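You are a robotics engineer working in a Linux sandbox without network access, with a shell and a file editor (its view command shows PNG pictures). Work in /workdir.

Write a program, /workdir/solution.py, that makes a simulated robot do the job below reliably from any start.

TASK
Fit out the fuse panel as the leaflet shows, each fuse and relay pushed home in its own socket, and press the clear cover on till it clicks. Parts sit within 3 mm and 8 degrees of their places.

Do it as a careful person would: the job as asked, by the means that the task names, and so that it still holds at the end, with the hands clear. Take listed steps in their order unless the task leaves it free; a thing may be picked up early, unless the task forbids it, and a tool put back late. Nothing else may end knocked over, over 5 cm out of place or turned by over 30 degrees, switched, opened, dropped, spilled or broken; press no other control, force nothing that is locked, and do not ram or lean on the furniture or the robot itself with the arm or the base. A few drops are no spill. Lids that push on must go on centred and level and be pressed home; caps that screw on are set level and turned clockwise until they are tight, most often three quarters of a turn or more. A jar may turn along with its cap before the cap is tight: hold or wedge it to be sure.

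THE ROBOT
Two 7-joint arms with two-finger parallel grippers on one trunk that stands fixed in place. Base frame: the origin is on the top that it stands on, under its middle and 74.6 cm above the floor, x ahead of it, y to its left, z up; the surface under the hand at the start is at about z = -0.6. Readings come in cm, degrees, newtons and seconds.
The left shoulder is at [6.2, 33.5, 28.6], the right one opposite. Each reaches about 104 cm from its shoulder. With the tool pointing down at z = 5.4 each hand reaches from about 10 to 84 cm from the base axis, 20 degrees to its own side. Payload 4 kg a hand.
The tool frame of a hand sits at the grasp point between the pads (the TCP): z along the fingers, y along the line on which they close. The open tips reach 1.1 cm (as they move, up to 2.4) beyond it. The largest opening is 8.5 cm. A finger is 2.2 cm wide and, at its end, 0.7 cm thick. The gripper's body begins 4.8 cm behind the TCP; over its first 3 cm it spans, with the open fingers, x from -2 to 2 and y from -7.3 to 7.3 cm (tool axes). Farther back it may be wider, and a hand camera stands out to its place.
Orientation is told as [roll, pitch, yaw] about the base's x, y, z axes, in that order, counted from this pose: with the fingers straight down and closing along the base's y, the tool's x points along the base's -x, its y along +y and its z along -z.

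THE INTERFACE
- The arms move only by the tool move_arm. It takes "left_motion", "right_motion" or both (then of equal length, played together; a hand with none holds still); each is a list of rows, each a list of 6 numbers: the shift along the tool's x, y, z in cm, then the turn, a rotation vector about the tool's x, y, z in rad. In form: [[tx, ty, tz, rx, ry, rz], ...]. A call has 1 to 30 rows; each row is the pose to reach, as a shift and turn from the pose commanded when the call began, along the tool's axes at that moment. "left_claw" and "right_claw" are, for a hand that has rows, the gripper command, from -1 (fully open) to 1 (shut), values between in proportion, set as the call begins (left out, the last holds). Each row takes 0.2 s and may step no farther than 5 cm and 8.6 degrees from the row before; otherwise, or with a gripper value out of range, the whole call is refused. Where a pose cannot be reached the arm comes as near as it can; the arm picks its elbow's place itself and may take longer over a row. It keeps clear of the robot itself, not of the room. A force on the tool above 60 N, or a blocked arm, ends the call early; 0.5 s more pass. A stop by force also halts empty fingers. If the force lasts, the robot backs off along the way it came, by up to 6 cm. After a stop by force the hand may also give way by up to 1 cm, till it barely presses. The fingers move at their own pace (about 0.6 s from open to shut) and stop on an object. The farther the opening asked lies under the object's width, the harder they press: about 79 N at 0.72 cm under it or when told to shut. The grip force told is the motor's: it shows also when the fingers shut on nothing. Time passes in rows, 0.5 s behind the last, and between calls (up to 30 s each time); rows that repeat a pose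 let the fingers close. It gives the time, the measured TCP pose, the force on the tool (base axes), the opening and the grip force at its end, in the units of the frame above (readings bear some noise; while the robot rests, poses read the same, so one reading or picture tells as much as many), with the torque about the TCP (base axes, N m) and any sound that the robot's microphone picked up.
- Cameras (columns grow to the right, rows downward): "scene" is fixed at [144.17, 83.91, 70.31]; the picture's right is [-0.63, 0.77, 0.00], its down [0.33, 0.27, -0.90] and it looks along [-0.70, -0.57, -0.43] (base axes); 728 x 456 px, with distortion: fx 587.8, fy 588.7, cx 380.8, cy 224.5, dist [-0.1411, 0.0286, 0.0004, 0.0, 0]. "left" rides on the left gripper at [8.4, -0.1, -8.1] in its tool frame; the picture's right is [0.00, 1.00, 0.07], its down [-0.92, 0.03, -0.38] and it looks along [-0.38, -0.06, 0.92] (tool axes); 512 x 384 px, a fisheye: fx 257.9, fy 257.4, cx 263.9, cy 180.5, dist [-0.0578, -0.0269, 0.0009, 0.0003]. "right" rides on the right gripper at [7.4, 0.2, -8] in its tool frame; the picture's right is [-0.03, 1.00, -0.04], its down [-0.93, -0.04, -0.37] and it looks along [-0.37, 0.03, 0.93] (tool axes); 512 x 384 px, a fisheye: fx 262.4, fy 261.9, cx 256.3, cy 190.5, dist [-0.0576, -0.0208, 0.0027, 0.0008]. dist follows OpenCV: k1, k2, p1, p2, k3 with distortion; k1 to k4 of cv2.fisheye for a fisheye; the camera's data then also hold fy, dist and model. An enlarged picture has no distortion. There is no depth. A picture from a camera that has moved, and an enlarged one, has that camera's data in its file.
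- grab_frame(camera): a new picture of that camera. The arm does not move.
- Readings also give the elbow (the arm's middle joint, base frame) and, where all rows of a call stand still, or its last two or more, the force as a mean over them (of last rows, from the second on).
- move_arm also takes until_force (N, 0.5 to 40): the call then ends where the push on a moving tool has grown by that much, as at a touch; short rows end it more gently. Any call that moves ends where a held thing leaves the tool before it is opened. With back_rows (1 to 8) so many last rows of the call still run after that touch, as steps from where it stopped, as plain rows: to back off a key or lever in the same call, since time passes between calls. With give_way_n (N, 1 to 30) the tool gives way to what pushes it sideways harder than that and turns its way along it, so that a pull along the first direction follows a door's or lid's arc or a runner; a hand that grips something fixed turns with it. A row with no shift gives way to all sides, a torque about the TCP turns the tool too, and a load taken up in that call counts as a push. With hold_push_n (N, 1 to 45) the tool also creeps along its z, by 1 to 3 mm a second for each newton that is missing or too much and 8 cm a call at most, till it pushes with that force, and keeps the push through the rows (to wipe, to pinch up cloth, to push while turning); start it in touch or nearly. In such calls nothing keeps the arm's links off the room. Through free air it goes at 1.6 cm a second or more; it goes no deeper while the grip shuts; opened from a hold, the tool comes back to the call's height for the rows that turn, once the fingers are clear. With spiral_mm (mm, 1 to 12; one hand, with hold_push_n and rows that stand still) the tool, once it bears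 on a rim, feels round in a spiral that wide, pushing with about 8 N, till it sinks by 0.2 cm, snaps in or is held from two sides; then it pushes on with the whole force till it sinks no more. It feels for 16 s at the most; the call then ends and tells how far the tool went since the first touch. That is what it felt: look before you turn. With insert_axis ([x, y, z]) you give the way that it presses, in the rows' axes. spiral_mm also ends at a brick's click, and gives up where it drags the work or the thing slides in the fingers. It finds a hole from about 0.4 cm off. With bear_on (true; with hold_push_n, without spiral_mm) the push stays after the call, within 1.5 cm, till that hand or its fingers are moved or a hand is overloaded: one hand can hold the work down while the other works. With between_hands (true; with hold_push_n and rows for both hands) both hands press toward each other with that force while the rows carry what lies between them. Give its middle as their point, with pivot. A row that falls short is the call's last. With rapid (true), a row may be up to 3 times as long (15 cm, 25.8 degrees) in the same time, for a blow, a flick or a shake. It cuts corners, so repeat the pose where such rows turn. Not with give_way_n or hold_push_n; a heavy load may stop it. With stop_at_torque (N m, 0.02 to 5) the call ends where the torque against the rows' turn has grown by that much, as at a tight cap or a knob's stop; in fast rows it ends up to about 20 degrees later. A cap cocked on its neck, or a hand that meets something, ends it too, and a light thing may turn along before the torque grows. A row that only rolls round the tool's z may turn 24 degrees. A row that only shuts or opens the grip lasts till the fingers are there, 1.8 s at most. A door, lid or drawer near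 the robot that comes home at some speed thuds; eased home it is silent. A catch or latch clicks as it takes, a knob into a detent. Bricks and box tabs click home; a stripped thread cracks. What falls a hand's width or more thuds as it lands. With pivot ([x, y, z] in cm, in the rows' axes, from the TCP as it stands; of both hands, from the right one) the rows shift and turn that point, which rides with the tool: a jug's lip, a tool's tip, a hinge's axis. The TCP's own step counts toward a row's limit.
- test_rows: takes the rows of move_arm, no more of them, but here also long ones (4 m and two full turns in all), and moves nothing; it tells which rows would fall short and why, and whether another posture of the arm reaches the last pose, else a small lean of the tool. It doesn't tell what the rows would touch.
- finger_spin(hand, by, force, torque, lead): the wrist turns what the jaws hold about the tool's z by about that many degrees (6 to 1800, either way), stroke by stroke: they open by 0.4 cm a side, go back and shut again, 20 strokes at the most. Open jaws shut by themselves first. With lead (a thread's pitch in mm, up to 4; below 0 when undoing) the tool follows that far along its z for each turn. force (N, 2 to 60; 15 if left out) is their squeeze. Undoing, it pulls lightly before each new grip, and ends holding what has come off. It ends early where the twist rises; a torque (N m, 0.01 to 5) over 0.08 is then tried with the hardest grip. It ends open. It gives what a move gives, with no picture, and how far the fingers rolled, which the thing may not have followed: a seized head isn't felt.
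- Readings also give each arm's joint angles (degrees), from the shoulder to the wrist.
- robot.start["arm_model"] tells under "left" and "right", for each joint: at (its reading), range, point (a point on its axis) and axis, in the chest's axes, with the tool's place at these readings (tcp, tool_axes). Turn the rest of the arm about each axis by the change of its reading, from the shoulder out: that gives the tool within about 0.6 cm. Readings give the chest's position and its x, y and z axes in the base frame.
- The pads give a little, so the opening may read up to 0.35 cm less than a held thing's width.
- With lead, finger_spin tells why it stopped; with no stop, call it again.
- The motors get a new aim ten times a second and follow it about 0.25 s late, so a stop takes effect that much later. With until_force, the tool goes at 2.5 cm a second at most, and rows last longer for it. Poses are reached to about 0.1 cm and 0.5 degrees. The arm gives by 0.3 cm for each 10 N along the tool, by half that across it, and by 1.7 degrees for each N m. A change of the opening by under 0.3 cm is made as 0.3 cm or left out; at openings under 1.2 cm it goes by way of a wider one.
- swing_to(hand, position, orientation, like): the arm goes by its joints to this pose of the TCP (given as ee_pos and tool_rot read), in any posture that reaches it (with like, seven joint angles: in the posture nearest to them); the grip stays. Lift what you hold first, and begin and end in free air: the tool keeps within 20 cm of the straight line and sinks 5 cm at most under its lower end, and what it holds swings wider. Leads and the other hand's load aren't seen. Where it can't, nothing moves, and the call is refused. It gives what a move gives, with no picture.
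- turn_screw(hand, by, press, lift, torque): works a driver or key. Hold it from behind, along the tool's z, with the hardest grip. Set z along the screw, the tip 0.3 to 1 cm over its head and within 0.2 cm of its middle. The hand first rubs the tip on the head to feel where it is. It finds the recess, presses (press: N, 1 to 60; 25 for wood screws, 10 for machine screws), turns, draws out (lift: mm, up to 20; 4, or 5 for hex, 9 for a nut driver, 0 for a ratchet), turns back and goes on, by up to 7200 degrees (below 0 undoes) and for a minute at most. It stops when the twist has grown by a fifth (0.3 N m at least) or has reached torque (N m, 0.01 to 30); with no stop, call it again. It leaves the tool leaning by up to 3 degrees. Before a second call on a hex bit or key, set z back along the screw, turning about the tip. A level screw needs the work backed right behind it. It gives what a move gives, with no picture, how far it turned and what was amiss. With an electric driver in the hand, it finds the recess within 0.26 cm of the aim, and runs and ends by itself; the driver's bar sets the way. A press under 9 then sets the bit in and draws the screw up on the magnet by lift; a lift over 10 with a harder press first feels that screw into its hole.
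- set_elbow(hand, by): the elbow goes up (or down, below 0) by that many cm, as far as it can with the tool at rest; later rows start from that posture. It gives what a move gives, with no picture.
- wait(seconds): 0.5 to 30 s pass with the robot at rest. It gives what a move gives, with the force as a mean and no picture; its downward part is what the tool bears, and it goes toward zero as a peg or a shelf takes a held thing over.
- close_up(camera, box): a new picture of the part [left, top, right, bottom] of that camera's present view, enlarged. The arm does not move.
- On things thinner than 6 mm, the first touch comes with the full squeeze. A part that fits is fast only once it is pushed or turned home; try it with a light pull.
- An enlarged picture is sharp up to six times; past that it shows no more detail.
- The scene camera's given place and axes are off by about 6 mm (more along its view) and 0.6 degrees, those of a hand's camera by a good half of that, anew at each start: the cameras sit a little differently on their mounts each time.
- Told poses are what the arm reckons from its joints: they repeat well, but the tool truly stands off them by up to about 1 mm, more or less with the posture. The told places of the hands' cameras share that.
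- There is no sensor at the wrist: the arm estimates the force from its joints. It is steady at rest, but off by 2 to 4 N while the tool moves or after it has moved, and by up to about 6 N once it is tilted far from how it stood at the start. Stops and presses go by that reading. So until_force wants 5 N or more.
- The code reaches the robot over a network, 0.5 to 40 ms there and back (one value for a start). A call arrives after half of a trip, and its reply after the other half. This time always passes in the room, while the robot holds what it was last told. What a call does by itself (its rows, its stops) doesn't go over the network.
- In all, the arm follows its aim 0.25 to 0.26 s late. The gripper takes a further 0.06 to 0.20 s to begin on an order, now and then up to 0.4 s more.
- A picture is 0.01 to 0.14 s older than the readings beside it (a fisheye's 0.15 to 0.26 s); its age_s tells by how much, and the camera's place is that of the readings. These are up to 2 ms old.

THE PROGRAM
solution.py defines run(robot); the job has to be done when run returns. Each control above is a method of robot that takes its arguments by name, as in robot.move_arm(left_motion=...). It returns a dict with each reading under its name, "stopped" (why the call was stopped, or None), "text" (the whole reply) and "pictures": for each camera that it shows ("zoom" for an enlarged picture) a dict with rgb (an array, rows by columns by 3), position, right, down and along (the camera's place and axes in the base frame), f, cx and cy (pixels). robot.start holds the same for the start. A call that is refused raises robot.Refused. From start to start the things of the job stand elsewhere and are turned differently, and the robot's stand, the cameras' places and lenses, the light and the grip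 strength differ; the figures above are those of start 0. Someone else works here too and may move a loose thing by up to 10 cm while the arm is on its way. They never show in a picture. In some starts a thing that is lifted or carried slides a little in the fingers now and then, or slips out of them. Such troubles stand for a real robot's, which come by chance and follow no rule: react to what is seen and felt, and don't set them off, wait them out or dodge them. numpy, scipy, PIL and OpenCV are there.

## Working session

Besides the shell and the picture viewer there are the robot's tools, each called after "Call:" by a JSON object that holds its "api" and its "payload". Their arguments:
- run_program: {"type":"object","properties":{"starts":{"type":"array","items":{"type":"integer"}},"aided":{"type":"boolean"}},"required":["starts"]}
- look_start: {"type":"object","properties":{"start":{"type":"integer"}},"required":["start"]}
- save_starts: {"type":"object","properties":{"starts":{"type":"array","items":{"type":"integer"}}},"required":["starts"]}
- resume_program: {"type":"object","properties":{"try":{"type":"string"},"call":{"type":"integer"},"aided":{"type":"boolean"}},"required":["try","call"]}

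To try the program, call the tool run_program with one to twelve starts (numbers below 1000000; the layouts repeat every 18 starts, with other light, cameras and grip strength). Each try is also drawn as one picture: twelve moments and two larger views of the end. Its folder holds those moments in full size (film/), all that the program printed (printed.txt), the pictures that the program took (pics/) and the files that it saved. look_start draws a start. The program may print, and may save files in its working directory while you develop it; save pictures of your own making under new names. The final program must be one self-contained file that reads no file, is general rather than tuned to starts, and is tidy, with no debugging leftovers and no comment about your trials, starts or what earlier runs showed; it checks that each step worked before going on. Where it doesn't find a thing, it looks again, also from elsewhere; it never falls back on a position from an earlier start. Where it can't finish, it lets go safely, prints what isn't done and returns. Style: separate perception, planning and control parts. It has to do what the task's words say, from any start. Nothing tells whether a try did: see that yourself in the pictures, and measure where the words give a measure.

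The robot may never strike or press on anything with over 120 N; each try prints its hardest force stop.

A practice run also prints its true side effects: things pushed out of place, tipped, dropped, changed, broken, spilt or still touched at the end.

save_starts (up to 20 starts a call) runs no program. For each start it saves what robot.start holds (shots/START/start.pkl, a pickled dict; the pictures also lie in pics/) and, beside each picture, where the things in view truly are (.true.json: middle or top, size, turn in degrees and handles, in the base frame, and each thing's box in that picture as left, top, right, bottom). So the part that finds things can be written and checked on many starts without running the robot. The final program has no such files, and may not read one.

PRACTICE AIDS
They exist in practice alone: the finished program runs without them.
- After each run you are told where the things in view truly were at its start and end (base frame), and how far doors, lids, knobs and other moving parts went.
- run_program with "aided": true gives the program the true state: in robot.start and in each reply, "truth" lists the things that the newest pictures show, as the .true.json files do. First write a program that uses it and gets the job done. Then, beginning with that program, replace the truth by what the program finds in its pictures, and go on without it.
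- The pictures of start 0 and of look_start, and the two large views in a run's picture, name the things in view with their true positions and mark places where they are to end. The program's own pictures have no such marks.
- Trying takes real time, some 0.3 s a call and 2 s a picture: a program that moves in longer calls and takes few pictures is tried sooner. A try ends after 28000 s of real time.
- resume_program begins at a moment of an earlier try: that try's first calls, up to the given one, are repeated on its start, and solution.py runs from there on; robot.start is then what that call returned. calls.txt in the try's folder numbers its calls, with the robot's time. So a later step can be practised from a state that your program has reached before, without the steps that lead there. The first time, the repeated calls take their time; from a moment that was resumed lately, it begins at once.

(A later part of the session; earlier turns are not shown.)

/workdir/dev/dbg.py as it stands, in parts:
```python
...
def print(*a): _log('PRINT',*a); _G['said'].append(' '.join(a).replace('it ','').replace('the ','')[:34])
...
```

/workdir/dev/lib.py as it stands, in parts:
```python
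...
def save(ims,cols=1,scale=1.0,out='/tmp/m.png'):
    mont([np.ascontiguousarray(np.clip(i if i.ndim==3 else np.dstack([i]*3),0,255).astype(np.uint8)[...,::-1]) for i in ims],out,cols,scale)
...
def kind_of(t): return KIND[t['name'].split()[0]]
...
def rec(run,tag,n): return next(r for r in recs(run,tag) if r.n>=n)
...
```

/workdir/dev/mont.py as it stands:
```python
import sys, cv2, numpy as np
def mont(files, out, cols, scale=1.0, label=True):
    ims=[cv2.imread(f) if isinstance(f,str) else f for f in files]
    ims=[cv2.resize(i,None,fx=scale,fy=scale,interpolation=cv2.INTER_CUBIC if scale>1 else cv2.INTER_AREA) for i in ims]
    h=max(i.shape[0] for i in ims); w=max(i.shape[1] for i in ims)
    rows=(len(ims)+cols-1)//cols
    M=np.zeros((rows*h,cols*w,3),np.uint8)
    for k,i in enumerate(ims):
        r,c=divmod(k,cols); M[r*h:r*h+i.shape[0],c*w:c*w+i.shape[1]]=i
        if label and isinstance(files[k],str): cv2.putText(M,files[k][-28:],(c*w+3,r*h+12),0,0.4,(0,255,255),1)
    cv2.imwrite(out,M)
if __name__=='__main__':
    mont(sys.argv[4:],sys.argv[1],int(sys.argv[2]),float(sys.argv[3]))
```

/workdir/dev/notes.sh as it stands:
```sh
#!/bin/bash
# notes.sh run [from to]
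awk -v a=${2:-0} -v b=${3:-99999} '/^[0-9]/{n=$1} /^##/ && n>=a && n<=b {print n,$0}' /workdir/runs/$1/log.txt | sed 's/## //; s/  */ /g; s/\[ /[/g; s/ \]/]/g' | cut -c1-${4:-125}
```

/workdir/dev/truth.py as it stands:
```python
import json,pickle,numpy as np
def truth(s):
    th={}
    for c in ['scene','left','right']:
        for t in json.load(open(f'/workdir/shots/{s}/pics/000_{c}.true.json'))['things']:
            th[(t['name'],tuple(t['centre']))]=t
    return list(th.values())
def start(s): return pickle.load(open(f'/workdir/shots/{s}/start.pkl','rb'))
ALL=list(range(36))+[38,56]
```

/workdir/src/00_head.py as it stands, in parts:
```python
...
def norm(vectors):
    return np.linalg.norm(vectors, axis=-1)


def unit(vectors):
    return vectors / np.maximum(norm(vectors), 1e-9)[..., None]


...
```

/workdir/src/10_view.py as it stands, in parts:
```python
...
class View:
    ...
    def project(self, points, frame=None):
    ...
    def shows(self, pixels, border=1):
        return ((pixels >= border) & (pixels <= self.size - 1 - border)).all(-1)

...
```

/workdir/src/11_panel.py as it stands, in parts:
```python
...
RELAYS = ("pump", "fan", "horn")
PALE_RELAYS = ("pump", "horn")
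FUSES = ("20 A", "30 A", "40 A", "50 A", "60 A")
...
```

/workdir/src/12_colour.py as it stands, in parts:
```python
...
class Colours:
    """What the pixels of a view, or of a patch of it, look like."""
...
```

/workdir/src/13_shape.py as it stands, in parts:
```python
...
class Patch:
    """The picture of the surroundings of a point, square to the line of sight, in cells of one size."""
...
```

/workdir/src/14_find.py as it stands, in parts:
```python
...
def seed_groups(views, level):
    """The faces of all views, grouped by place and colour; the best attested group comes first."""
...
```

Call:
{"api": "run_program", "payload": {"starts": [15,33,30,19,25,26,28,31,32,34,35,21], "aided": true}}

```text
start 15: the program ran to its end; ended at 2601 s after 1237 calls; force stops 0; side effects: none; picture: runs/025_start15/film.png
truly, at the start (base frame, cm): fifty amp blade fuse middle [24.7, -17.4, -0.5], turned -161.0 degrees; twenty amp blade fuse middle [16.2, -16.5, -0.5], turned 121.0 degrees; thirty amp blade fuse middle [39.1, -16.0, -0.5], turned -3.0 degrees; sixty amp blade fuse middle [32.1, -14.0, -0.5], turned -80.0 degrees; forty amp blade fuse middle [47.5, 14.6, -0.5], turned 156.0 degrees; twenty amp blade fuse middle [54.9, 10.5, -0.5], turned 44.0 degrees; thirty amp blade fuse middle [38.8, -0.9, 0.3], turned -3.0 degrees; forty amp blade fuse middle [25.7, -10.8, -0.5], turned 100.0 degrees; twenty amp blade fuse middle [33.1, 5.4, 1.3], turned 175.0 degrees; fifty amp blade fuse middle [24.4, 13.5, -0.5], turned -170.0 degrees; thirty amp blade fuse middle [14.6, 2.7, -0.5], turned -131.0 degrees; sixty amp blade fuse middle [47.9, 21.4, -0.5], turned -139.0 degrees; pump relay middle [49.0, -16.6, 0.3], turned 104.0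 degrees; fan relay middle [78.4, -31.2, 0.3], turned -92.0 degrees; horn relay middle [63.2, 12.9, 0.3], turned 112.0 degrees; fan relay middle [67.8, -7.3, 0.3], turned 145.0 degrees
truly, at the end (base frame, cm): fifty amp blade fuse middle [24.7, -17.4, -0.5], turned -161.0 degrees; twenty amp blade fuse middle [16.2, -16.5, -0.5], turned 121.0 degrees; thirty amp blade fuse middle [39.1, -16.0, -0.5], turned -3.0 degrees; sixty amp blade fuse middle [32.1, -14.0, -0.5], turned -80.0 degrees; forty amp blade fuse middle [47.5, 14.6, -0.5], turned 156.0 degrees; twenty amp blade fuse middle [54.9, 10.5, -0.5], turned 44.0 degrees; thirty amp blade fuse middle [38.8, -0.9, 0.3], turned -3.0 degrees; forty amp blade fuse middle [25.7, -10.8, -0.5], turned 100.0 degrees; twenty amp blade fuse middle [33.1, 5.4, 1.3], turned 175.0 degrees; fifty amp blade fuse middle [24.4, 13.5, -0.5], turned -170.0 degrees; thirty amp blade fuse middle [14.6, 2.7, -0.5], turned -131.0 degrees; sixty amp blade fuse middle [47.9, 21.4, -0.5], turned -139.0 degrees; pump relay middle [57.4, -6.5, 3.1], turned 177.0 degrees; fan relay middle [76.9, -36.0, 0.9], turned 90.0 degrees; horn relay middle [63.2, 12.9, 0.3], turned 112.0 degrees; fan relay middle [52.9, -6.2, 3.1], turned 177.0 degrees
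sim 2601 cpu 1296 refused 0 fan: fingers cannot get at it x4; fan: is nowhere to be seen x5; fan: has slipped out of fingers x1; TIMEOUT x1

start 33: the program ran to its end; ended at 1525 s after 1051 calls; force stops 0; side effects: none; picture: runs/025_start33/film.png
truly, at the start (base frame, cm): fifty amp blade fuse middle [24.7, -17.4, -0.5], turned -161.0 degrees; twenty amp blade fuse middle [16.2, -16.5, -0.5], turned 121.0 degrees; thirty amp blade fuse middle [39.1, -16.0, -0.5], turned -3.0 degrees; sixty amp blade fuse middle [32.1, -14.0, -0.5], turned -80.0 degrees; forty amp blade fuse middle [47.5, 14.6, -0.5], turned 156.0 degrees; twenty amp blade fuse middle [54.9, 10.5, -0.5], turned 44.0 degrees; thirty amp blade fuse middle [38.8, -0.9, 0.3], turned -3.0 degrees; forty amp blade fuse middle [25.7, -10.8, -0.5], turned 100.0 degrees; twenty amp blade fuse middle [33.1, 5.4, 1.3], turned 175.0 degrees; fifty amp blade fuse middle [24.4, 13.5, -0.5], turned -170.0 degrees; thirty amp blade fuse middle [14.6, 2.7, -0.5], turned -131.0 degrees; sixty amp blade fuse middle [47.9, 21.4, -0.5], turned -139.0 degrees; pump relay middle [49.0, -16.6, 0.3], turned 104.0 degrees; fan relay middle [78.4, -31.2, 0.3], turned -92.0 degrees; horn relay middle [63.2, 12.9, 0.3], turned 112.0 degrees; fan relay middle [67.8, -7.3, 0.3], turned 145.0 degrees
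truly, at the end (base frame, cm): fifty amp blade fuse middle [49.4, -1.3, 2.9], turned 177.0 degrees; twenty amp blade fuse middle [55.5, 2.5, 2.9], turned 177.0 degrees; thirty amp blade fuse middle [58.2, -1.8, 2.9], turned 177.0 degrees; sixty amp blade fuse middle [43.6, -1.0, 2.9], turned 177.0 degrees; forty amp blade fuse middle [46.7, 3.0, 2.9], turned 177.0 degrees; twenty amp blade fuse middle [43.8, 3.2, 2.9], turned 177.0 degrees; thirty amp blade fuse middle [46.5, -1.2, 2.9], turned -3.0 degrees; forty amp blade fuse middle [55.3, -1.7, 2.9], turned 177.0 degrees; twenty amp blade fuse middle [52.4, -1.5, 2.9], turned 177.0 degrees; fifty amp blade fuse middle [58.5, 2.4, 2.9], turned 177.0 degrees; thirty amp blade fuse middle [52.6, 2.7, 2.9], turned 177.0 degrees; sixty amp blade fuse middle [49.7, 2.9, 2.9], turned 177.0 degrees; pump relay middle [57.4, -6.5, 3.1], turned 177.0 degrees; fan relay middle [52.9, -6.2, 3.1], turned 177.0 degrees; horn relay middle [48.4, -6.0, 3.1], turned 177.0 degrees; fan relay middle [43.9, -5.8, 3.1], turned 177.0 degrees
sim 1525 cpu 167 refused 3 All relays and fuses are home, and x1

start 30: the program ran to its end; ended at 1376 s after 957 calls; force stops 0; side effects: none; picture: runs/025_start30/film.png
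truly, at the start (base frame, cm): fifty amp blade fuse middle [50.8, -21.8, -0.6], turned -142.0 degrees; twenty amp blade fuse middle [17.8, 7.8, -0.6], turned 15.0 degrees; thirty amp blade fuse middle [40.9, -12.5, -0.6], turned 40.0 degrees; sixty amp blade fuse middle [25.9, -24.8, -0.6], turned 177.0 degrees; forty amp blade fuse middle [9.2, -10.9, -0.6], turned -130.0 degrees; twenty amp blade fuse middle [44.6, 21.8, -0.6], turned -80.0 degrees; thirty amp blade fuse middle [45.6, 4.2, -0.6], turned 166.0 degrees; forty amp blade fuse middle [15.8, -10.6, -0.6], turned 82.0 degrees; twenty amp blade fuse middle [41.6, -1.4, -0.6], turned -110.0 degrees; fifty amp blade fuse middle [40.0, -23.8, -0.6], turned 7.0 degrees; thirty amp blade fuse middle [34.1, -2.4, -0.6], turned -106.0 degrees; sixty amp blade fuse middle [34.3, -22.8, -0.6], turned -87.0 degrees; pump relay middle [55.5, 46.5, 0.1], turned -161.0 degrees; fan relay middle [43.6, 51.8, 0.1], turned 11.0 degrees; horn relay middle [18.0, 19.8, 0.1], turned 13.0 degrees; fan relay middle [23.2, 50.1, 0.1], turned 91.0 degrees
truly, at the end (base frame, cm): fifty amp blade fuse middle [30.6, 11.6, 2.6], turned -93.0 degrees; twenty amp blade fuse middle [26.3, 6.2, 2.6], turned -93.0 degrees; thirty amp blade fuse middle [30.4, 8.8, 2.6], turned -93.0 degrees; sixty amp blade fuse middle [26.6, 11.8, 2.6], turned -93.0 degrees; forty amp blade fuse middle [26.4, 9.0, 2.6], turned -93.0 degrees; twenty amp blade fuse middle [26.9, 17.4, 2.6], turned -93.0 degrees; thirty amp blade fuse middle [26.7, 14.6, 2.6], turned -93.0 degrees; forty amp blade fuse middle [30.9, 17.2, 2.6], turned -93.0 degrees; twenty amp blade fuse middle [30.8, 14.4, 2.6], turned -93.0 degrees; fifty amp blade fuse middle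 [27.1, 20.2, 2.6], turned -93.0 degrees; thirty amp blade fuse middle [31.1, 20.0, 2.6], turned -93.0 degrees; sixty amp blade fuse middle [30.3, 6.0, 2.6], turned -93.0 degrees; pump relay middle [35.5, 19.2, 2.8], turned -93.0 degrees; fan relay middle [34.8, 6.3, 2.8], turned -93.0 degrees; horn relay middle [35.0, 10.6, 2.8], turned -93.0 degrees; fan relay middle [35.3, 14.9, 2.9], turned -93.0 degrees
sim 1376 cpu 124 refused 2 horn: lies a little differently x2; All relays and fuses are home, and x1

start 19: the program ran to its end; ended at 1501 s after 1125 calls; force stops 0; side effects: none; picture: runs/025_start19/film.png
truly, at the start (base frame, cm): fifty amp blade fuse middle [64.5, 60.5, -0.3], turned 138.0 degrees; twenty amp blade fuse middle [66.1, 27.8, -0.1], turned -66.0 degrees; thirty amp blade fuse middle [62.1, 15.0, -0.3], turned -80.0 degrees; sixty amp blade fuse middle [57.2, 46.9, -0.3], turned -12.0 degrees; forty amp blade fuse middle [51.3, 45.4, -0.3], turned 50.0 degrees; twenty amp blade fuse middle [72.1, 61.0, -0.3], turned 42.0 degrees; thirty amp blade fuse middle [37.8, 35.7, -0.3], turned 47.0 degrees; forty amp blade fuse middle [84.1, 54.1, -0.3], turned -2.0 degrees; twenty amp blade fuse middle [43.1, 21.8, 0.4], turned -139.0 degrees; fifty amp blade fuse middle [62.1, 54.4, -0.3], turned 17.0 degrees; thirty amp blade fuse middle [51.5, 12.1, -0.3], turned -85.0 degrees; sixty amp blade fuse middle [46.2, 42.5, -0.3], turned -5.0 degrees; pump relay middle [20.2, 3.6, 0.4], turned -141.0 degrees; fan relay middle [31.3, 30.9, 0.4], turned -33.0 degrees; horn relay middle [12.1, 23.1, 0.4], turned -148.0 degrees; fan relay middle [19.4, 24.2, 0.4], turned -95.0 degrees
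truly, at the end (base frame, cm): fifty amp blade fuse middle [54.0, 28.6, 2.9], turned 40.0 degrees; twenty amp blade fuse middle [60.8, 29.2, 2.9], turned -140.0 degrees; thirty amp blade fuse middle [47.6, 23.2, 2.9], turned 40.0 degrees; sixty amp blade fuse middle [56.5, 25.6, 2.9], turned 40.0 degrees; forty amp blade fuse middle [49.7, 25.0, 2.9], turned 40.0 degrees; twenty amp blade fuse middle [52.3, 21.9, 2.9], turned -140.0 degrees; thirty amp blade fuse middle [56.1, 30.4, 2.9], turned 40.0 degrees; forty amp blade fuse middle [58.7, 27.4, 2.9], turned -140.0 degrees; twenty amp blade fuse middle [51.8, 26.8, 2.9], turned 40.0 degrees; fifty amp blade fuse middle [50.2, 20.1, 2.9], turned -140.0 degrees; thirty amp blade fuse middle [54.4, 23.7, 2.9], turned 40.0 degrees; sixty amp blade fuse middle [58.2, 32.2, 2.9], turned -140.0 degrees; pump relay middle [45.1, 26.9, 3.1], turned 40.0 degrees; fan relay middle [54.9, 35.2, 3.1], turned 40.0 degrees; horn relay middle [51.6, 32.5, 3.1], turned 40.0 degrees; fan relay middle [48.4, 29.7, 3.1], turned 40.0 degrees
sim 1501 cpu 148 refused 4 cover: has slipped out of fingers x1; All relays and fuses are home, and x1

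start 25: the program ran to its end; ended at 1421 s after 995 calls; force stops 0; side effects: none; picture: runs/025_start25/film.png
truly, at the start (base frame, cm): fifty amp blade fuse middle [39.3, 10.8, -0.5], turned -27.0 degrees; twenty amp blade fuse middle [64.0, 13.0, -0.5], turned -10.0 degrees; thirty amp blade fuse middle [21.3, 14.9, -0.5], turned -145.0 degrees; sixty amp blade fuse middle [20.5, -14.1, -0.5], turned -141.0 degrees; forty amp blade fuse middle [36.2, -13.5, -0.5], turned 23.0 degrees; twenty amp blade fuse middle [51.8, 12.6, -0.5], turned 131.0 degrees; thirty amp blade fuse middle [27.7, -9.5, -0.5], turned 62.0 degrees; forty amp blade fuse middle [39.3, -6.2, -0.3], turned -168.0 degrees; twenty amp blade fuse middle [28.3, 16.7, -0.5], turned -8.0 degrees; fifty amp blade fuse middle [17.5, 8.0, -0.5], turned 149.0 degrees; thirty amp blade fuse middle [11.5, -7.1, -0.5], turned -179.0 degrees; sixty amp blade fuse middle [43.3, -15.4, -0.5], turned 115.0 degrees; pump relay middle [75.5, -20.4, 0.2], turned 4.0 degrees; fan relay middle [63.6, -16.6, 0.2], turned 120.0 degrees; horn relay middle [50.3, -15.4, 0.2], turned 86.0 degrees; fan relay middle [69.1, -6.5, 0.2], turned -162.0 degrees
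truly, at the end (base frame, cm): fifty amp blade fuse middle [51.0, -0.4, 2.7], turned 176.0 degrees; twenty amp blade fuse middle [56.9, 3.2, 2.7], turned 176.0 degrees; thirty amp blade fuse middle [48.2, -0.1, 2.7], turned 176.0 degrees; sixty amp blade fuse middle [45.4, 0.1, 2.7], turned 176.0 degrees; forty amp blade fuse middle [56.6, -0.8, 2.7], turned 176.0 degrees; twenty amp blade fuse middle [45.7, 4.1, 2.7], turned 176.0 degrees; thirty amp blade fuse middle [59.4, -1.0, 2.7], turned 176.0 degrees; forty amp blade fuse middle [48.5, 3.9, 2.6], turned 176.0 degrees; twenty amp blade fuse middle [53.8, -0.6, 2.6], turned 176.0 degrees; fifty amp blade fuse middle [59.7, 3.0, 2.6], turned 176.0 degrees; thirty amp blade fuse middle [54.1, 3.4, 2.6], turned 176.0 degrees; sixty amp blade fuse middle [51.3, 3.7, 2.6], turned 175.0 degrees; pump relay middle [58.5, -5.4, 2.9], turned -4.0 degrees; fan relay middle [54.2, -5.1, 2.9], turned 176.0 degrees; horn relay middle [49.9, -4.8, 2.9], turned 176.0 degrees; fan relay middle [45.6, -4.4, 2.9], turned 176.0 degrees
sim 1422 cpu 129 refused 6 All relays and fuses are home, and x1

start 26: the program ran to its end; ended at 1325 s after 919 calls; force stops 0; side effects: none; picture: runs/025_start26/film.png
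truly, at the start (base frame, cm): fifty amp blade fuse middle [46.5, 22.1, 0.0], turned 108.0 degrees; twenty amp blade fuse middle [16.5, -13.1, 0.0], turned 3.0 degrees; thirty amp blade fuse middle [43.9, 15.4, 0.0], turned 26.0 degrees; sixty amp blade fuse middle [9.8, -2.0, 0.0], turned -43.0 degrees; forty amp blade fuse middle [20.8, 16.9, 0.0], turned 62.0 degrees; twenty amp blade fuse middle [27.8, -7.6, 0.0], turned 4.0 degrees; thirty amp blade fuse middle [35.5, 0.0, 0.4], turned -175.0 degrees; forty amp blade fuse middle [51.0, 14.5, 0.0], turned 150.0 degrees; twenty amp blade fuse middle [56.1, 20.8, 0.0], turned 67.0 degrees; fifty amp blade fuse middle [31.4, -13.6, 0.0], turned -67.0 degrees; thirty amp blade fuse middle [10.3, 5.6, 0.0], turned -104.0 degrees; sixty amp blade fuse middle [33.1, 20.4, 0.0], turned 130.0 degrees; pump relay middle [39.7, -9.1, 0.7], turned 41.0 degrees; fan relay middle [59.4, -6.6, 0.7], turned 22.0 degrees; horn relay middle [72.2, -14.3, 0.7], turned -144.0 degrees; fan relay middle [62.6, 7.8, 0.7], turned -110.0 degrees
truly, at the end (base frame, cm): fifty amp blade fuse middle [54.0, 9.5, 3.1], turned -175.0 degrees; twenty amp blade fuse middle [48.8, 5.0, 3.1], turned -175.0 degrees; thirty amp blade fuse middle [48.5, 9.0, 3.1], turned -175.0 degrees; sixty amp blade fuse middle [40.5, 4.4, 3.2], turned -175.0 degrees; forty amp blade fuse middle [51.6, 5.3, 3.1], turned -175.0 degrees; twenty amp blade fuse middle [40.1, 8.3, 3.2], turned 5.0 degrees; thirty amp blade fuse middle [54.3, 5.5, 3.2], turned -175.0 degrees; forty amp blade fuse middle [42.9, 8.6, 3.1], turned -175.0 degrees; twenty amp blade fuse middle [51.2, 9.2, 3.1], turned -175.0 degrees; fifty amp blade fuse middle [46.0, 4.8, 3.1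], turned -175.0 degrees; thirty amp blade fuse middle [43.2, 4.6, 3.1], turned -175.0 degrees; sixty amp blade fuse middle [45.7, 8.8, 3.1], turned 5.0 degrees; pump relay middle [54.1, 1.0, 3.3], turned -175.0 degrees; fan relay middle [49.9, 0.7, 3.4], turned -175.0 degrees; horn relay middle [45.6, 0.3, 3.4], turned -175.0 degrees; fan relay middle [41.4, 0.0, 3.5], turned 5.0 degrees
sim 1325 cpu 108 refused 5 All relays and fuses are home, and x1

start 28: the program ran to its end; ended at 1642 s after 1121 calls; force stops 0; side effects: none; picture: runs/025_start28/film.png
truly, at the start (base frame, cm): fifty amp blade fuse middle [62.7, 64.2, -0.5], turned -85.0 degrees; twenty amp blade fuse middle [81.1, 52.9, -0.5], turned 21.0 degrees; thirty amp blade fuse middle [58.8, 16.6, -0.5], turned 157.0 degrees; sixty amp blade fuse middle [55.7, 47.3, -0.5], turned -93.0 degrees; forty amp blade fuse middle [79.9, 62.1, -0.5], turned 36.0 degrees; twenty amp blade fuse middle [67.9, 40.7, -0.5], turned 46.0 degrees; thirty amp blade fuse middle [91.9, 27.0, -0.5], turned -170.0 degrees; forty amp blade fuse middle [88.5, 33.1, -0.5], turned -74.0 degrees; twenty amp blade fuse middle [83.4, 27.0, -0.5], turned -175.0 degrees; fifty amp blade fuse middle [59.4, 52.2, -0.5], turned -22.0 degrees; thirty amp blade fuse middle [70.1, 21.1, -0.5], turned 123.0 degrees; sixty amp blade fuse middle [37.1, 36.5, -0.5], turned -75.0 degrees; pump relay middle [14.7, 23.2, 0.2], turned 9.0 degrees; fan relay middle [42.8, 39.9, 0.2], turned 148.0 degrees; horn relay middle [64.6, 13.6, 0.2], turned 47.0 degrees; fan relay middle [50.9, 21.1, 1.0], turned -142.0 degrees
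truly, at the end (base frame, cm): fifty amp blade fuse middle [58.0, 33.0, 2.8], turned -138.0 degrees; twenty amp blade fuse middle [65.1, 33.8, 2.8], turned 42.0 degrees; thirty amp blade fuse middle [58.6, 27.9, 2.8], turned -138.0 degrees; sixty amp blade fuse middle [60.8, 29.9, 2.8], turned -138.0 degrees; forty amp blade fuse middle [62.9, 31.8, 2.8], turned -138.0 degrees; twenty amp blade fuse middle [55.8, 31.0, 2.8], turned -138.0 degrees; thirty amp blade fuse middle [60.1, 34.9, 2.8], turned -138.0 degrees; forty amp blade fuse middle [53.7, 29.1, 2.8], turned -138.0 degrees; twenty amp blade fuse middle [56.5, 26.0, 2.8], turned 42.0 degrees; fifty amp blade fuse middle [54.3, 24.1, 2.8], turned -138.0 degrees; thirty amp blade fuse middle [51.5, 27.1, 2.8], turned 42.0 degrees; sixty amp blade fuse middle [62.3, 36.9, 2.8], turned -138.0 degrees; pump relay middle [48.9, 31.0, 3.1], turned 42.0 degrees; fan relay middle [58.8, 39.9, 3.1], turned -138.0 degrees; horn relay middle [55.4, 36.9, 3.1], turned -138.0 degrees; fan relay middle [52.2, 34.0, 3.0], turned 42.0 degrees
sim 1642 cpu 144 refused 3 All relays and fuses are home, and x1

start 31: the program ran to its end; ended at 1375 s after 922 calls; force stops 0; side effects: none; picture: runs/025_start31/film.png
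truly, at the start (base frame, cm): fifty amp blade fuse middle [59.8, 45.2, -0.4], turned -115.0 degrees; twenty amp blade fuse middle [71.0, 36.8, -0.4], turned -84.0 degrees; thirty amp blade fuse middle [70.4, 68.6, -0.4], turned 119.0 degrees; sixty amp blade fuse middle [78.4, 47.2, -0.4], turned 102.0 degrees; forty amp blade fuse middle [57.9, 61.4, -0.4], turned 91.0 degrees; twenty amp blade fuse middle [60.7, 24.5, -0.4], turned 36.0 degrees; thirty amp blade fuse middle [38.0, 40.6, -0.4], turned -93.0 degrees; forty amp blade fuse middle [60.9, 66.9, -0.4], turned 104.0 degrees; twenty amp blade fuse middle [81.0, 42.6, -0.4], turned 45.0 degrees; fifty amp blade fuse middle [54.2, 53.6, -0.4], turned -100.0 degrees; thirty amp blade fuse middle [74.0, 43.6, -0.4], turned 128.0 degrees; sixty amp blade fuse middle [46.0, 50.4, -0.4], turned -13.0 degrees; pump relay middle [32.5, 35.3, 0.3], turned 46.0 degrees; fan relay middle [37.7, 26.3, 0.3], turned 117.0 degrees; horn relay middle [23.8, 10.0, 0.3], turned 36.0 degrees; fan relay middle [14.6, 13.8, 0.3], turned -119.0 degrees
truly, at the end (base frame, cm): fifty amp blade fuse middle [51.7, 36.2, 2.8], turned 47.0 degrees; twenty amp blade fuse middle [49.7, 34.1, 2.8], turned 47.0 degrees; thirty amp blade fuse middle [53.6, 38.3, 2.8], turned 47.0 degrees; sixty amp blade fuse middle [54.7, 33.4, 2.8], turned 47.0 degrees; forty amp blade fuse middle [56.6, 35.5, 2.8], turned -133.0 degrees; twenty amp blade fuse middle [50.8, 29.3, 2.8], turned -133.0 degrees; thirty amp blade fuse middle [52.7, 31.3, 2.8], turned 47.0 degrees; forty amp blade fuse middle [47.8, 32.0, 2.8], turned 47.0 degrees; twenty amp blade fuse middle [58.5, 37.6, 2.8], turned -133.0 degrees; fifty amp blade fuse middle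 [48.9, 27.2, 2.9], turned -133.0 degrees; thirty amp blade fuse middle [45.9, 29.9, 2.8], turned 47.0 degrees; sixty amp blade fuse middle [55.5, 40.4, 2.8], turned 47.0 degrees; pump relay middle [42.9, 33.4, 3.0], turned 47.0 degrees; fan relay middle [51.8, 43.0, 3.0], turned 47.0 degrees; horn relay middle [48.8, 39.8, 3.0], turned 47.0 degrees; fan relay middle [45.9, 36.6, 3.0], turned 47.0 degrees
sim 1375 cpu 110 refused 2 horn: lies a little differently x2; 20 A: fingers did not close on it x1; All relays and fuses are home, and x1

start 32: the program ran to its end; ended at 1482 s after 1004 calls; force stops 2, the hardest at 60 N; side effects: none; picture: runs/025_start32/film.png
truly, at the start (base frame, cm): fifty amp blade fuse middle [14.5, -2.6, 0.3], turned 152.0 degrees; twenty amp blade fuse middle [51.3, 13.7, 0.3], turned 9.0 degrees; thirty amp blade fuse middle [18.6, 15.1, 0.3], turned -41.0 degrees; sixty amp blade fuse middle [39.1, 1.0, 0.3], turned -93.0 degrees; forty amp blade fuse middle [29.2, -15.4, 0.3], turned -11.0 degrees; twenty amp blade fuse middle [40.7, -4.5, 0.9], turned 175.0 degrees; thirty amp blade fuse middle [41.9, 16.8, 0.3], turned 79.0 degrees; forty amp blade fuse middle [28.9, -10.3, 0.3], turned -108.0 degrees; twenty amp blade fuse middle [38.1, 5.7, 0.3], turned -3.0 degrees; fifty amp blade fuse middle [14.2, 6.5, 0.3], turned 117.0 degrees; thirty amp blade fuse middle [39.6, 10.9, 0.3], turned 73.0 degrees; sixty amp blade fuse middle [20.1, 0.7, 0.3], turned -180.0 degrees; pump relay middle [38.3, -12.0, 1.0], turned -10.0 degrees; fan relay middle [70.5, -8.2, 1.0], turned 163.0 degrees; horn relay middle [86.9, -29.0, 1.0], turned -95.0 degrees; fan relay middle [80.0, -23.5, 1.0], turned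 -164.0 degrees
truly, at the end (base frame, cm): fifty amp blade fuse middle [59.9, 2.8, 3.4], turned 175.0 degrees; twenty amp blade fuse middle [57.2, 3.0, 3.4], turned 175.0 degrees; thirty amp blade fuse middle [54.4, 3.2, 3.4], turned 175.0 degrees; sixty amp blade fuse middle [51.6, 3.4, 3.4], turned 175.0 degrees; forty amp blade fuse middle [56.8, -1.0, 3.4], turned 175.0 degrees; twenty amp blade fuse middle [46.0, 3.9, 3.5], turned 175.0 degrees; thirty amp blade fuse middle [59.6, -1.2, 3.4], turned 175.0 degrees; forty amp blade fuse middle [48.8, 3.7, 3.4], turned 175.0 degrees; twenty amp blade fuse middle [54.1, -0.8, 3.4], turned 175.0 degrees; fifty amp blade fuse middle [51.3, -0.5, 3.4], turned 175.0 degrees; thirty amp blade fuse middle [48.5, -0.3, 3.5], turned 175.0 degrees; sixty amp blade fuse middle [45.7, -0.1, 3.4], turned 175.0 degrees; pump relay middle [58.7, -5.6, 3.6], turned 176.0 degrees; fan relay middle [45.9, -4.6, 3.6], turned 175.0 degrees; horn relay middle [50.2, -4.9, 3.6], turned 175.0 degrees; fan relay middle [54.4, -5.3, 3.6], turned 175.0 degrees
sim 1482 cpu 139 refused 6 fan: fingers did not close on it x1; fan: has slipped out of fingers x1; All relays and fuses are home, and x1

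start 34: the program ran to its end; ended at 1454 s after 997 calls; force stops 0; side effects: none; picture: runs/025_start34/film.png
truly, at the start (base frame, cm): fifty amp blade fuse middle [54.0, 8.5, 0.0], turned -80.0 degrees; twenty amp blade fuse middle [22.1, -9.9, 0.0], turned -100.0 degrees; thirty amp blade fuse middle [40.0, -6.2, 0.0], turned -169.0 degrees; sixty amp blade fuse middle [24.8, 16.8, 0.0], turned -123.0 degrees; forty amp blade fuse middle [29.6, -23.1, 0.0], turned 16.0 degrees; twenty amp blade fuse middle [33.6, -17.8, 0.0], turned -26.0 degrees; thirty amp blade fuse middle [51.0, -13.5, 0.6], turned 84.0 degrees; forty amp blade fuse middle [46.1, -19.5, 0.0], turned -100.0 degrees; twenty amp blade fuse middle [64.1, -18.9, 0.0], turned -176.0 degrees; fifty amp blade fuse middle [21.2, -21.1, 0.0], turned 104.0 degrees; thirty amp blade fuse middle [38.4, 15.1, 0.0], turned 30.0 degrees; sixty amp blade fuse middle [57.6, -22.1, 0.0], turned 151.0 degrees; pump relay middle [60.9, 4.8, 0.7], turned -65.0 degrees; fan relay middle [67.7, -5.1, 1.2], turned -6.0 degrees; horn relay middle [74.5, -2.0, 0.7], turned -67.0 degrees; fan relay middle [80.7, -6.4, 0.7], turned 124.0 degrees
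truly, at the end (base frame, cm): fifty amp blade fuse middle [62.5, -1.9, 3.2], turned 174.0 degrees; twenty amp blade fuse middle [59.7, -1.6, 3.2], turned 174.0 degrees; thirty amp blade fuse middle [62.1, -5.9, 3.2], turned 174.0 degrees; sixty amp blade fuse middle [54.2, -1.1, 3.2], turned 174.0 degrees; forty amp blade fuse middle [59.3, -5.6, 3.2], turned 174.0 degrees; twenty amp blade fuse middle [56.6, -5.3, 3.2], turned 174.0 degrees; thirty amp blade fuse middle [51.0, -4.8, 3.2], turned -6.0 degrees; forty amp blade fuse middle [51.4, -0.8, 3.2], turned 174.0 degrees; twenty amp blade fuse middle [48.7, -0.5, 3.2], turned 174.0 degrees; fifty amp blade fuse middle [53.8, -5.1, 3.2], turned 174.0 degrees; thirty amp blade fuse middle [57.0, -1.4, 3.2], turned 174.0 degrees; sixty amp blade fuse middle [48.3, -4.5, 3.2], turned 174.0 degrees; pump relay middle [61.1, -10.2, 3.4], turned 174.0 degrees; fan relay middle [48.4, -9.0, 3.4], turned 174.0 degrees; horn relay middle [52.6, -9.4, 3.4], turned 174.0 degrees; fan relay middle [56.9, -9.8, 3.4], turned 174.0 degrees
sim 1454 cpu 149 refused 9 fan: no free way for arm x1; All relays and fuses are home, and x1

start 35: the program ran to its end; ended at 2601 s after 1553 calls; force stops 0; side effects: panel fuse is still touched; picture: runs/025_start35/film.png
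truly, at the start (base frame, cm): fifty amp blade fuse middle [36.9, -9.3, -0.4], turned 56.0 degrees; twenty amp blade fuse middle [30.6, -11.2, -0.4], turned -52.0 degrees; thirty amp blade fuse middle [44.8, -9.4, -0.4], turned -106.0 degrees; sixty amp blade fuse middle [33.2, 19.5, -0.4], turned -100.0 degrees; forty amp blade fuse middle [33.7, -2.8, 0.1], turned -174.0 degrees; twenty amp blade fuse middle [50.4, -9.4, -0.4], turned -48.0 degrees; thirty amp blade fuse middle [23.9, -11.7, -0.4], turned -53.0 degrees; forty amp blade fuse middle [21.6, 19.4, -0.4], turned 180.0 degrees; twenty amp blade fuse middle [22.6, 24.9, -0.4], turned 169.0 degrees; fifty amp blade fuse middle [9.9, 1.4, -0.4], turned 89.0 degrees; thirty amp blade fuse middle [40.3, 22.7, -0.4], turned 50.0 degrees; sixty amp blade fuse middle [10.2, -7.5, -0.4], turned -89.0 degrees; pump relay middle [49.2, 16.6, 0.3], turned -54.0 degrees; fan relay middle [58.3, -10.7, 0.3], turned 84.0 degrees; horn relay middle [82.1, 1.5, 0.3], turned 7.0 degrees; fan relay middle [74.6, 4.5, 0.3], turned -111.0 degrees
truly, at the end (base frame, cm): fifty amp blade fuse middle [52.1, 8.7, 4.0], turned -174.0 degrees; twenty amp blade fuse middle [49.1, 8.5, 2.8], turned -174.0 degrees; thirty amp blade fuse middle [52.3, 4.8, 2.8], turned -174.0 degrees; sixty amp blade fuse middle [33.2, 19.5, -0.4], turned -100.0 degrees; forty amp blade fuse middle [49.5, 4.5, 2.8], turned -174.0 degrees; twenty amp blade fuse middle [46.7, 4.2, 2.8], turned -174.0 degrees; thirty amp blade fuse middle [41.1, 3.6, 2.8], turned -174.0 degrees; forty amp blade fuse middle [40.7, 7.6, 2.8], turned 6.0 degrees; twenty amp blade fuse middle [37.9, 7.3, 2.9], turned 6.0 degrees; fifty amp blade fuse middle [9.9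, 1.4, -0.4], turned 89.0 degrees; thirty amp blade fuse middle [46.3, 8.2, 2.8], turned -174.0 degrees; sixty amp blade fuse middle [10.2, -7.5, -0.4], turned -89.0 degrees; pump relay middle [52.2, 0.3, 3.1], turned -174.0 degrees; fan relay middle [39.3, -1.1, 3.1], turned -174.0 degrees; horn relay middle [82.1, 1.5, 0.3], turned 7.0 degrees; fan relay middle [47.9, -0.2, 3.1], turned -174.0 degrees
sim 2601 cpu 680 refused 9 STOCK 16 x1; horn: is nowhere to be seen x20; TIMEOUT x1

start 21: the program ran to its end; ended at 1468 s after 970 calls; force stops 0; side effects: none; picture: runs/025_start21/film.png
truly, at the start (base frame, cm): fifty amp blade fuse middle [11.1, -16.2, -0.4], turned -134.0 degrees; twenty amp blade fuse middle [30.1, -11.4, -0.4], turned 104.0 degrees; thirty amp blade fuse middle [34.0, -7.0, -0.2], turned -152.0 degrees; sixty amp blade fuse middle [16.7, 15.6, -0.4], turned 128.0 degrees; forty amp blade fuse middle [39.9, 14.8, -0.4], turned 17.0 degrees; twenty amp blade fuse middle [33.4, 27.2, -0.4], turned -112.0 degrees; thirty amp blade fuse middle [9.7, -9.4, -0.4], turned -59.0 degrees; forty amp blade fuse middle [33.4, 14.0, -0.4], turned -94.0 degrees; twenty amp blade fuse middle [8.1, 10.3, -0.4], turned 130.0 degrees; fifty amp blade fuse middle [14.9, -10.0, -0.4], turned 100.0 degrees; thirty amp blade fuse middle [21.1, -15.1, -0.4], turned 14.0 degrees; sixty amp blade fuse middle [45.0, -14.0, -0.4], turned -144.0 degrees; pump relay middle [65.0, 3.6, 0.3], turned 125.0 degrees; fan relay middle [73.4, -25.4, 0.3], turned 87.0 degrees; horn relay middle [80.4, 2.5, 0.3], turned 172.0 degrees; fan relay middle [73.6, -19.3, 0.3], turned 168.0 degrees
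truly, at the end (base frame, cm): fifty amp blade fuse middle [45.1, 1.4, 2.8], turned -180.0 degrees; twenty amp blade fuse middle [50.8, 5.6, 2.9], turned -180.0 degrees; thirty amp blade fuse middle [47.9, 5.6, 2.9], turned -180.0 degrees; sixty amp blade fuse middle [39.3, 1.4, 2.9], turned 0.0 degrees; forty amp blade fuse middle [50.8, 1.5, 2.9], turned -180.0 degrees; twenty amp blade fuse middle [39.3, 5.5, 2.9], turned 0.0 degrees; thirty amp blade fuse middle [53.7, 1.5, 2.8], turned -180.0 degrees; forty amp blade fuse middle [42.2, 5.5, 2.9], turned 0.0 degrees; twenty amp blade fuse middle [48.0, 1.4, 2.9], turned -180.0 degrees; fifty amp blade fuse middle [53.7, 5.6, 2.8], turned -180.0 degrees; thirty amp blade fuse middle [42.2, 1.4, 2.8], turned -180.0 degrees; sixty amp blade fuse middle [45.0, 5.6, 2.8], turned 0.0 degrees; pump relay middle [53.2, -3.1, 3.1], turned -180.0 degrees; fan relay middle [39.9, -3.2, 3.1], turned -180.0 degrees; horn relay middle [44.3, -3.2, 3.1], turned -180.0 degrees; fan relay middle [48.7, -3.2, 3.1], turned -180.0 degrees
sim 1468 cpu 163 refused 3 30 A: fingers did not close on it x1; All relays and fuses are home, and x1
```

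```bash
cd /workdir && dev/notes.sh 025_start15 90 520 | grep -v "found \[\]" | head -50 | cut -c1-105; echo; dev/notes.sh 025_start35 0 330 | grep "horn\|pump\|found\|stock" | head -14 | cut -c1-105
```

```text
90 look pump q0.72 dtip[0. -0.02 0.02] rot[-0.1 -0. 0.] vs pump d[-0.01 -0.01 -0.06] tilt 90/90
95 hand pump q0.84 dtip[-0.01 -0.02 0.01] rot[-0.1 -0.2 0.] vs pump d[-0.01 0.03 0.01] tilt 90/90
101 plan pump [60.8 19.3 0.3] left insert y tilt 50 skew 0 cost 20
103 look pump q0.71 dtip[0. 0.01 -0.01] rot[0.2 -0. -0.] vs pump d[-0.01 -0.08 -0.04] tilt 90/90
108 hand pump q0.75 dtip[0. -0.01 -0.02] rot[-0. -0.1 0.] vs pump d[-0.06 0.02 -0.04] tilt 90/90
111 hand pump q0.75 dtip[-0. 0.01 -0.02] rot[0.3 0.1 -0.1] vs pump d[-0.07 0.05 0.03] tilt 1/0
125 press -0.03 19.6 False
125 pushin pump True [-0. -0.04 -0.61] 10 vs pump d[-0.03 0.04 -0.04] tilt 0/0
128 inserted 12 pump
143 press -0.07 24.3 True
144 plan fan [78.4 -30.6 0.3] NONE
173 inspect fan q0.22 3 [78.5 -26.7 0.3] vs fan d[0.61 -0.1 -0.99] tilt 90/180 0.0
180 found [([78.5, -28.4, 0.4], 0.74)]
190 inspect fan q0.32 3 [78.6 -28.3 0.3] vs fan d[0.61 -0.08 0.67] tilt 90/180 0.0
198 found [([78.6, -28.4, 0.3], 0.74), ([64.3, -26.3, 2.0], 0.39)]
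208 inspect fan q0.52 3 [78.6 -28.3 0.3] vs fan d[-0.1 0.08 -0.02] tilt 179/180 0.0
208 plan fan [78.6 -28.3 0.3] NONE
227 inspect fan q0.08 3 [78.2 -18.3 0.5] vs fan d[2.82 0.41 9.85] tilt 90/180 0.0
234 found [([58.4, -25.3, 1.9], 0.47), ([64.2, -26.3, 0.9], 0.44), ([78.5, -28.0, 0.4], 0.73), ([99.7, -1
244 inspect fan q0.50 3 [78.5 -28. 0.3] vs fan d[0.03 -0.02 -0.04] tilt 179/180 0.0
244 plan fan [78.5 -28. 0.3] NONE
261 inspect fan q0.11 3 [78.6 -18.2 0.5] vs fan d[0.86 0.41 10.41] tilt 90/179 0.0
268 found [([58.5, -25.2, 2.6], 0.47), ([64.2, -26.5, 0.9], 0.44), ([78.7, -28.1, 0.4], 0.71)]
278 inspect fan q0.56 3 [78.7 -28.1 0.3] vs fan d[0. 0.06 -0.08] tilt 179/179 0.0
278 plan fan [78.7 -28.1 0.3] NONE
295 inspect fan q0.09 3 [78.4 -18.2 0.5] vs fan d[1.86 0.42 10.29] tilt 90/180 0.0
302 found [([58.4, -25.4, 2.0], 0.45), ([62.2, -25.9, 1.6], 0.42), ([78.9, -28.0, 0.4], 0.75)]
312 inspect fan q0.55 3 [78.9 -28. 0.3] vs fan d[-0.09 -0.09 -0.02] tilt 179/180 0.0
312 plan fan [78.9 -28. 0.3] NONE
329 inspect fan q0.10 3 [78.5 -18.2 0.5] vs fan d[1.02 0.41 10.34] tilt 90/180 0.0
336 found [([58.6, -25.3, 2.1], 0.46), ([79.0, -28.0, 0.5], 0.73), ([62.2, -25.9, 1.7], 0.44)]
346 inspect fan q0.52 3 [79.1 -28. 0.3] vs fan d[0.01 0.04 -0.07] tilt 179/180 0.0
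346 plan fan [79.1 -28. 0.3] NONE
363 inspect fan q0.10 3 [78.5 -18.2 0.5] vs fan d[0.95 0.41 10.24] tilt 90/180 0.0
370 found [([58.4, -25.4, 1.1], 0.44), ([79.0, -27.9, 0.4], 0.74), ([62.5, -25.9, 2.3], 0.41)]
381 inspect fan q0.52 3 [79.1 -27.9 0.3] vs fan d[0.03 0.04 -0.06] tilt 179/180 0.0
381 plan fan [79.1 -27.9 0.3] NONE
398 inspect fan q0.11 3 [72.9 -24.9 0.5] vs fan d[-6.5 0.42 -2.02] tilt 90/180 0.0
405 found [([79.0, -27.7, 0.4], 0.71), ([58.4, -25.4, 1.2], 0.5), ([64.8, -26.1, 2.3], 0.55)]
415 inspect fan q0.56 3 [79.1 -27.7 0.3] vs fan d[-0.14 0.13 -0.06] tilt 179/180 0.0
415 plan fan [79.1 -27.7 0.3] NONE
432 inspect fan q0.05 3 [80.3 -18.2 0.5] vs fan d[9.43 0.42 1.75] tilt 90/180 0.0
439 found [([58.5, -25.4, 1.0], 0.45), ([79.1, -27.7, 0.2], 0.74), ([61.8, -25.7, 2.4], 0.39)]
450 inspect fan q0.56 3 [79.1 -27.7 0.3] vs fan d[0.05 -0.03 -0.04] tilt 179/180 0.0
450 plan fan [79.1 -27.7 0.3] NONE
467 inspect fan q0.11 3 [78.6 -18.2 0.5] vs fan d[-11.75 -0.18 -9.28] tilt 90/90 0.0
474 found [([58.3, -25.5, 0.7], 0.46), ([76.8, -36.0, 0.4], 0.6), ([62.4, -25.7, 2.4], 0.4), ([99.8, -13.
484 inspect fan q0.47 3 [76.8 -36.1 0.3] vs fan d[0.61 0.05 0.6] tilt 90/180 0.0
494 inspect fan q0.23 3 [99.7 -13.1 0.9] vs fan d[23.27 17.82 -13.18] tilt 147/180 0.0
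494 plan fan [76.8 -36.1 0.3] NONE

87 inspect pump q0.61 3 [48.9 17.1 0.4] vs pump d[-0.12 -0.02 -0.03] tilt 90/90 -0.43
93 stock 16 [45.31 3.91 2.49] 185.95 0.94 -0.72 50 20 30 60 40 20 30 40 20 50 30 60 pump fan horn fan cov
93 plan pump [48.9 17.1 0.4] left insert y tilt 45 skew 0 cost 30
97 look pump q0.67 dtip[-0.01 -0.1 0.08] rot[0.1 0.1 -0.] vs pump d[-0.11 0.09 -0.11] tilt 90/90
102 hand pump q0.77 dtip[0.01 -0.01 -0.02] rot[-0.4 0.1 0.1] vs pump d[-0.09 0.08 -0.17] tilt 90/90
106 hand pump q0.85 dtip[0.02 0.01 -0.19] rot[-0.3 -0.3 0.] vs pump d[-0.08 0.04 -0.1] tilt 0/2
119 pushin pump True [0.05 0.08 -0.45] 10 vs pump d[-0.05 0. -0.14] tilt 0/1
122 inserted 12 pump
288 found []
288 found []
288 PRINT horn: it is nowhere to be seen
324 found []
324 found []
324 PRINT horn: it is nowhere to be seen
```

```bash
cd /workdir && cat > dev/t64.py <<'E'
exec(open('/workdir/dev/lib.py').read())
s=rec('025_start35','survey',0); p=s.panel; c=np.array([82.1,1.5,.3]); ims=[]; m=[]
for v in s.views:
    if v.shows(v.project(c),5):
        P=Patch(v,c,80,.08); ims.append(P.rgb); m.append(255*Colours(v,P.rgb).pale)
for g in seed_groups(s.views,p.bench):
    sp=np.mean([f.spot for f in g],0)
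    if norm(sp[:2]-c[:2])<5: print(len(g),sp,g[0].kind)
save(ims+m,len(ims))
E
python dev/t64.py
```

```text
(no output)
```

View /tmp/m.png

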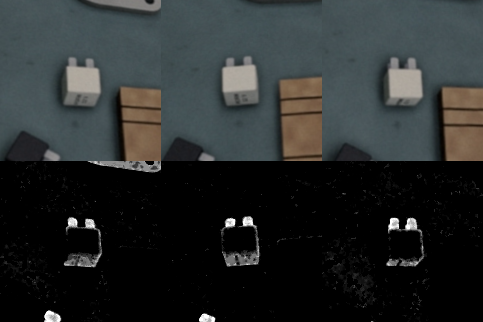

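```bash
cd /workdir && cat > dev/t65.py <<'E'
exec(open('/workdir/dev/lib.py').read())
np.set_printoptions(precision=2)
for run in sorted(os.path.basename(r) for r in _g.glob('runs/02[245]_start*')):
    s=rec(run,'survey',0); n=int(run.split('start')[1]); pal=s.views[0].camera.palette; out={}
    for t in truth(n):
        k=kind_of(t); c=np.array(t['centre'])+[0,0,1.1 if k in RELAYS else .4]
        L=[]
        for v in s.views:
            if v.shows(v.project(c),15):
                C=Colours(v,Patch(v,c,3,.1).rgb); L.append([np.median(C.chroma@unit(pal.bench)),np.median(C.strength),np.median(C.light),np.mean(C.pale if k in PALE_RELAYS else C.dark if k=='fan' else C.vivid)])
        if L: out.setdefault(k,[]).append(np.median(L,0))
    f=np.vstack([out[k] for k in FUSES if k in out])
    print(run[2]+run[9:].rjust(3),pal.bench,f'{norm(pal.bench):.2f}',*[k[0]+str(np.array(out[k][0])) for k in ('horn','pump') if k in out],'fan',np.round(np.min(out['fan'],0)[3],2),np.round(np.max(out['fan'],0)[2],2),'fuse',f.min(0)[[1,3]])
E
python dev/t65.py | sed 's/  */ /g; s/\[ /[/g; s/ \]/]/g; s/0\./\./g'
```

```text
2 0 [-.16 -.08] .18 h[-.07 .07 .54 1.] p[-. .02 .46 1.] fan 1.0 -.59 fuse [.99 .99]
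2 1 [-.17 -.12] .21 h[.01 .03 .45 1.] p[-.01 .03 .28 1.] fan 1.0 -.74 fuse [.7 .93]
2 10 [-.19 -.08] .21 h[. .02 .38 1.] p[. .01 .23 .97] fan 1.0 -.74 fuse [.67 .98]
2 13 [-.23 -.16] .28 h[-.01 .02 .5 1.] p[-. .01 .37 1.] fan 1.0 -.64 fuse [.63 .98]
2 14 [-.25 -.12] .27 h[. .01 .4 1.] p[-.01 .02 .18 1.] fan 1.0 -.93 fuse [.82 .97]
2 16 [-.24 -.13] .28 h[-.02 .08 .51 1.] p[-.01 .02 .47 1.] fan 1.0 -.63 fuse [.8 .95]
2 17 [-.18 -.13] .23 h[.02 .05 .43 1.] p[. .03 .43 1.] fan .84 -.51 fuse [.43 .54]
2 3 [-.15 -.11] .19 h[.03 .04 .56 1.] p[-.01 .04 .41 1.] fan 1.0 -.66 fuse [.76 .89]
2 5 [-.17 -.14] .22 h[-.03 .03 .53 1.] p[-.01 .02 .33 1.] fan 1.0 -.71 fuse [.54 .94]
2 7 [-.19 -.16] .25 h[-.04 .05 .34 1.] p[-.01 .02 .34 1.] fan 1.0 -.66 fuse [.52 .99]
2 8 [-.16 -.12] .19 h[. .03 .41 1.] p[.01 .03 .2 1.] fan 1.0 -.84 fuse [.78 .91]
2 9 [-.17 -.05] .18 h[-.02 .03 .47 1.] p[-.01 .02 .23 1.] fan 1.0 -.78 fuse [.84 1.]
4 0 [-.16 -.08] .18 h[-.06 .07 .44 1.] p[-. .02 .46 1.] fan 1.0 -.58 fuse [.92 .99]
4 15 [-.24 -.14] .28 h[-.03 .11 .37 1.] p[-. .05 .33 1.] fan 1.0 -.81 fuse [.62 .98]
4 20 [-.1 -.06] .12 h[.01 .03 .38 1.] p[. .04 .38 1.] fan .76 -.49 fuse [.25 .83]
4 24 [-.19 -.05] .20 h[-. .02 .53 1.] p[-. .03 .25 1.] fan 1.0 -.94 fuse [.74 .81]
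4 29 [-.19 -.1] .22 h[-.06 .1 .21 1.] p[-.02 .03 .19 1.] fan 1.0 -.61 fuse [.62 1.]
4 3 [-.15 -.11] .19 h[.01 .05 .58 1.] p[-.01 .05 .4 1.] fan 1.0 -.65 fuse [.77 .92]
4 30 [-.2 -.06] .21 h[-.02 .02 .36 1.] p[-.01 .03 .14 1.] fan 1.0 -.92 fuse [.63 .98]
4 4 [-.12 -.08] .15 h[-.04 .04 .41 1.] p[-. .02 .37 1.] fan 1.0 -.61 fuse [.57 .98]
4 5 [-.17 -.14] .22 h[-.03 .03 .52 1.] p[-.01 .03 .35 1.] fan 1.0 -.74 fuse [.54 .84]
4 9 [-.18 -.05] .18 h[-.01 .03 .43 1.] p[-.01 .02 .24 1.] fan 1.0 -.81 fuse [.82 1.]
5 15 [-.24 -.14] .28 h[-.03 .11 .38 1.] p[-.01 .05 .33 1.] fan 1.0 -.77 fuse [.64 .98]
5 19 [-.19 -.08] .21 h[-.07 .12 .61 1.] p[-.01 .01 .5 1.] fan .99 -.56 fuse [.78 .97]
5 21 [-.15 -.02] .15 h[-.01 .01 .54 1.] p[-.03 .05 .43 1.] fan 1.0 -.59 fuse [.77 1.]
5 25 [-.18 -.13] .22 h[-.01 .02 .37 1.] p[-.01 .02 .22 1.] fan 1.0 -.73 fuse [.71 .98]
5 26 [-.14 -.04] .15 h[-.07 .08 .33 .7] p[-.03 .04 .23 1.] fan 1.0 -.66 fuse [.57 .94]
5 28 [-.17 -.03] .17 h[-.05 .09 .08 1.] p[-.05 .09 .12 1.] fan 1.0 -.65 fuse [.58 .95]
5 30 [-.21 -.06] .22 h[-.03 .03 .34 1.] p[-.01 .03 .13 1.] fan 1.0 -.92 fuse [.6 .99]
5 31 [-.27 -.07] .28 h[-.05 .08 .54 1.] p[.01 .02 .37 1.] fan 1.0 -.74 fuse [.92 .9]
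5 32 [-.13 -.01] .13 h[-.04 .08 .51 .74] p[. .05 .33 1.] fan 1.0 -.76 fuse [.84 1.]
5 33 [-.15 -.1] .18 h[.03 .06 .64 1.] p[-. .01 .53 1.] fan 1.0 -.59 fuse [.84 .94]
5 34 [-.11 -.01] .11 h[-.05 .07 .4 .51] p[-.01 .02 .32 1.] fan 1.0 -.65 fuse [.69 .99]
5 35 [-.15 -.05] .16 h[. .15 .66 .] p[.01 .05 .45 1.] fan 1.0 -.63 fuse [.63 .91]
```

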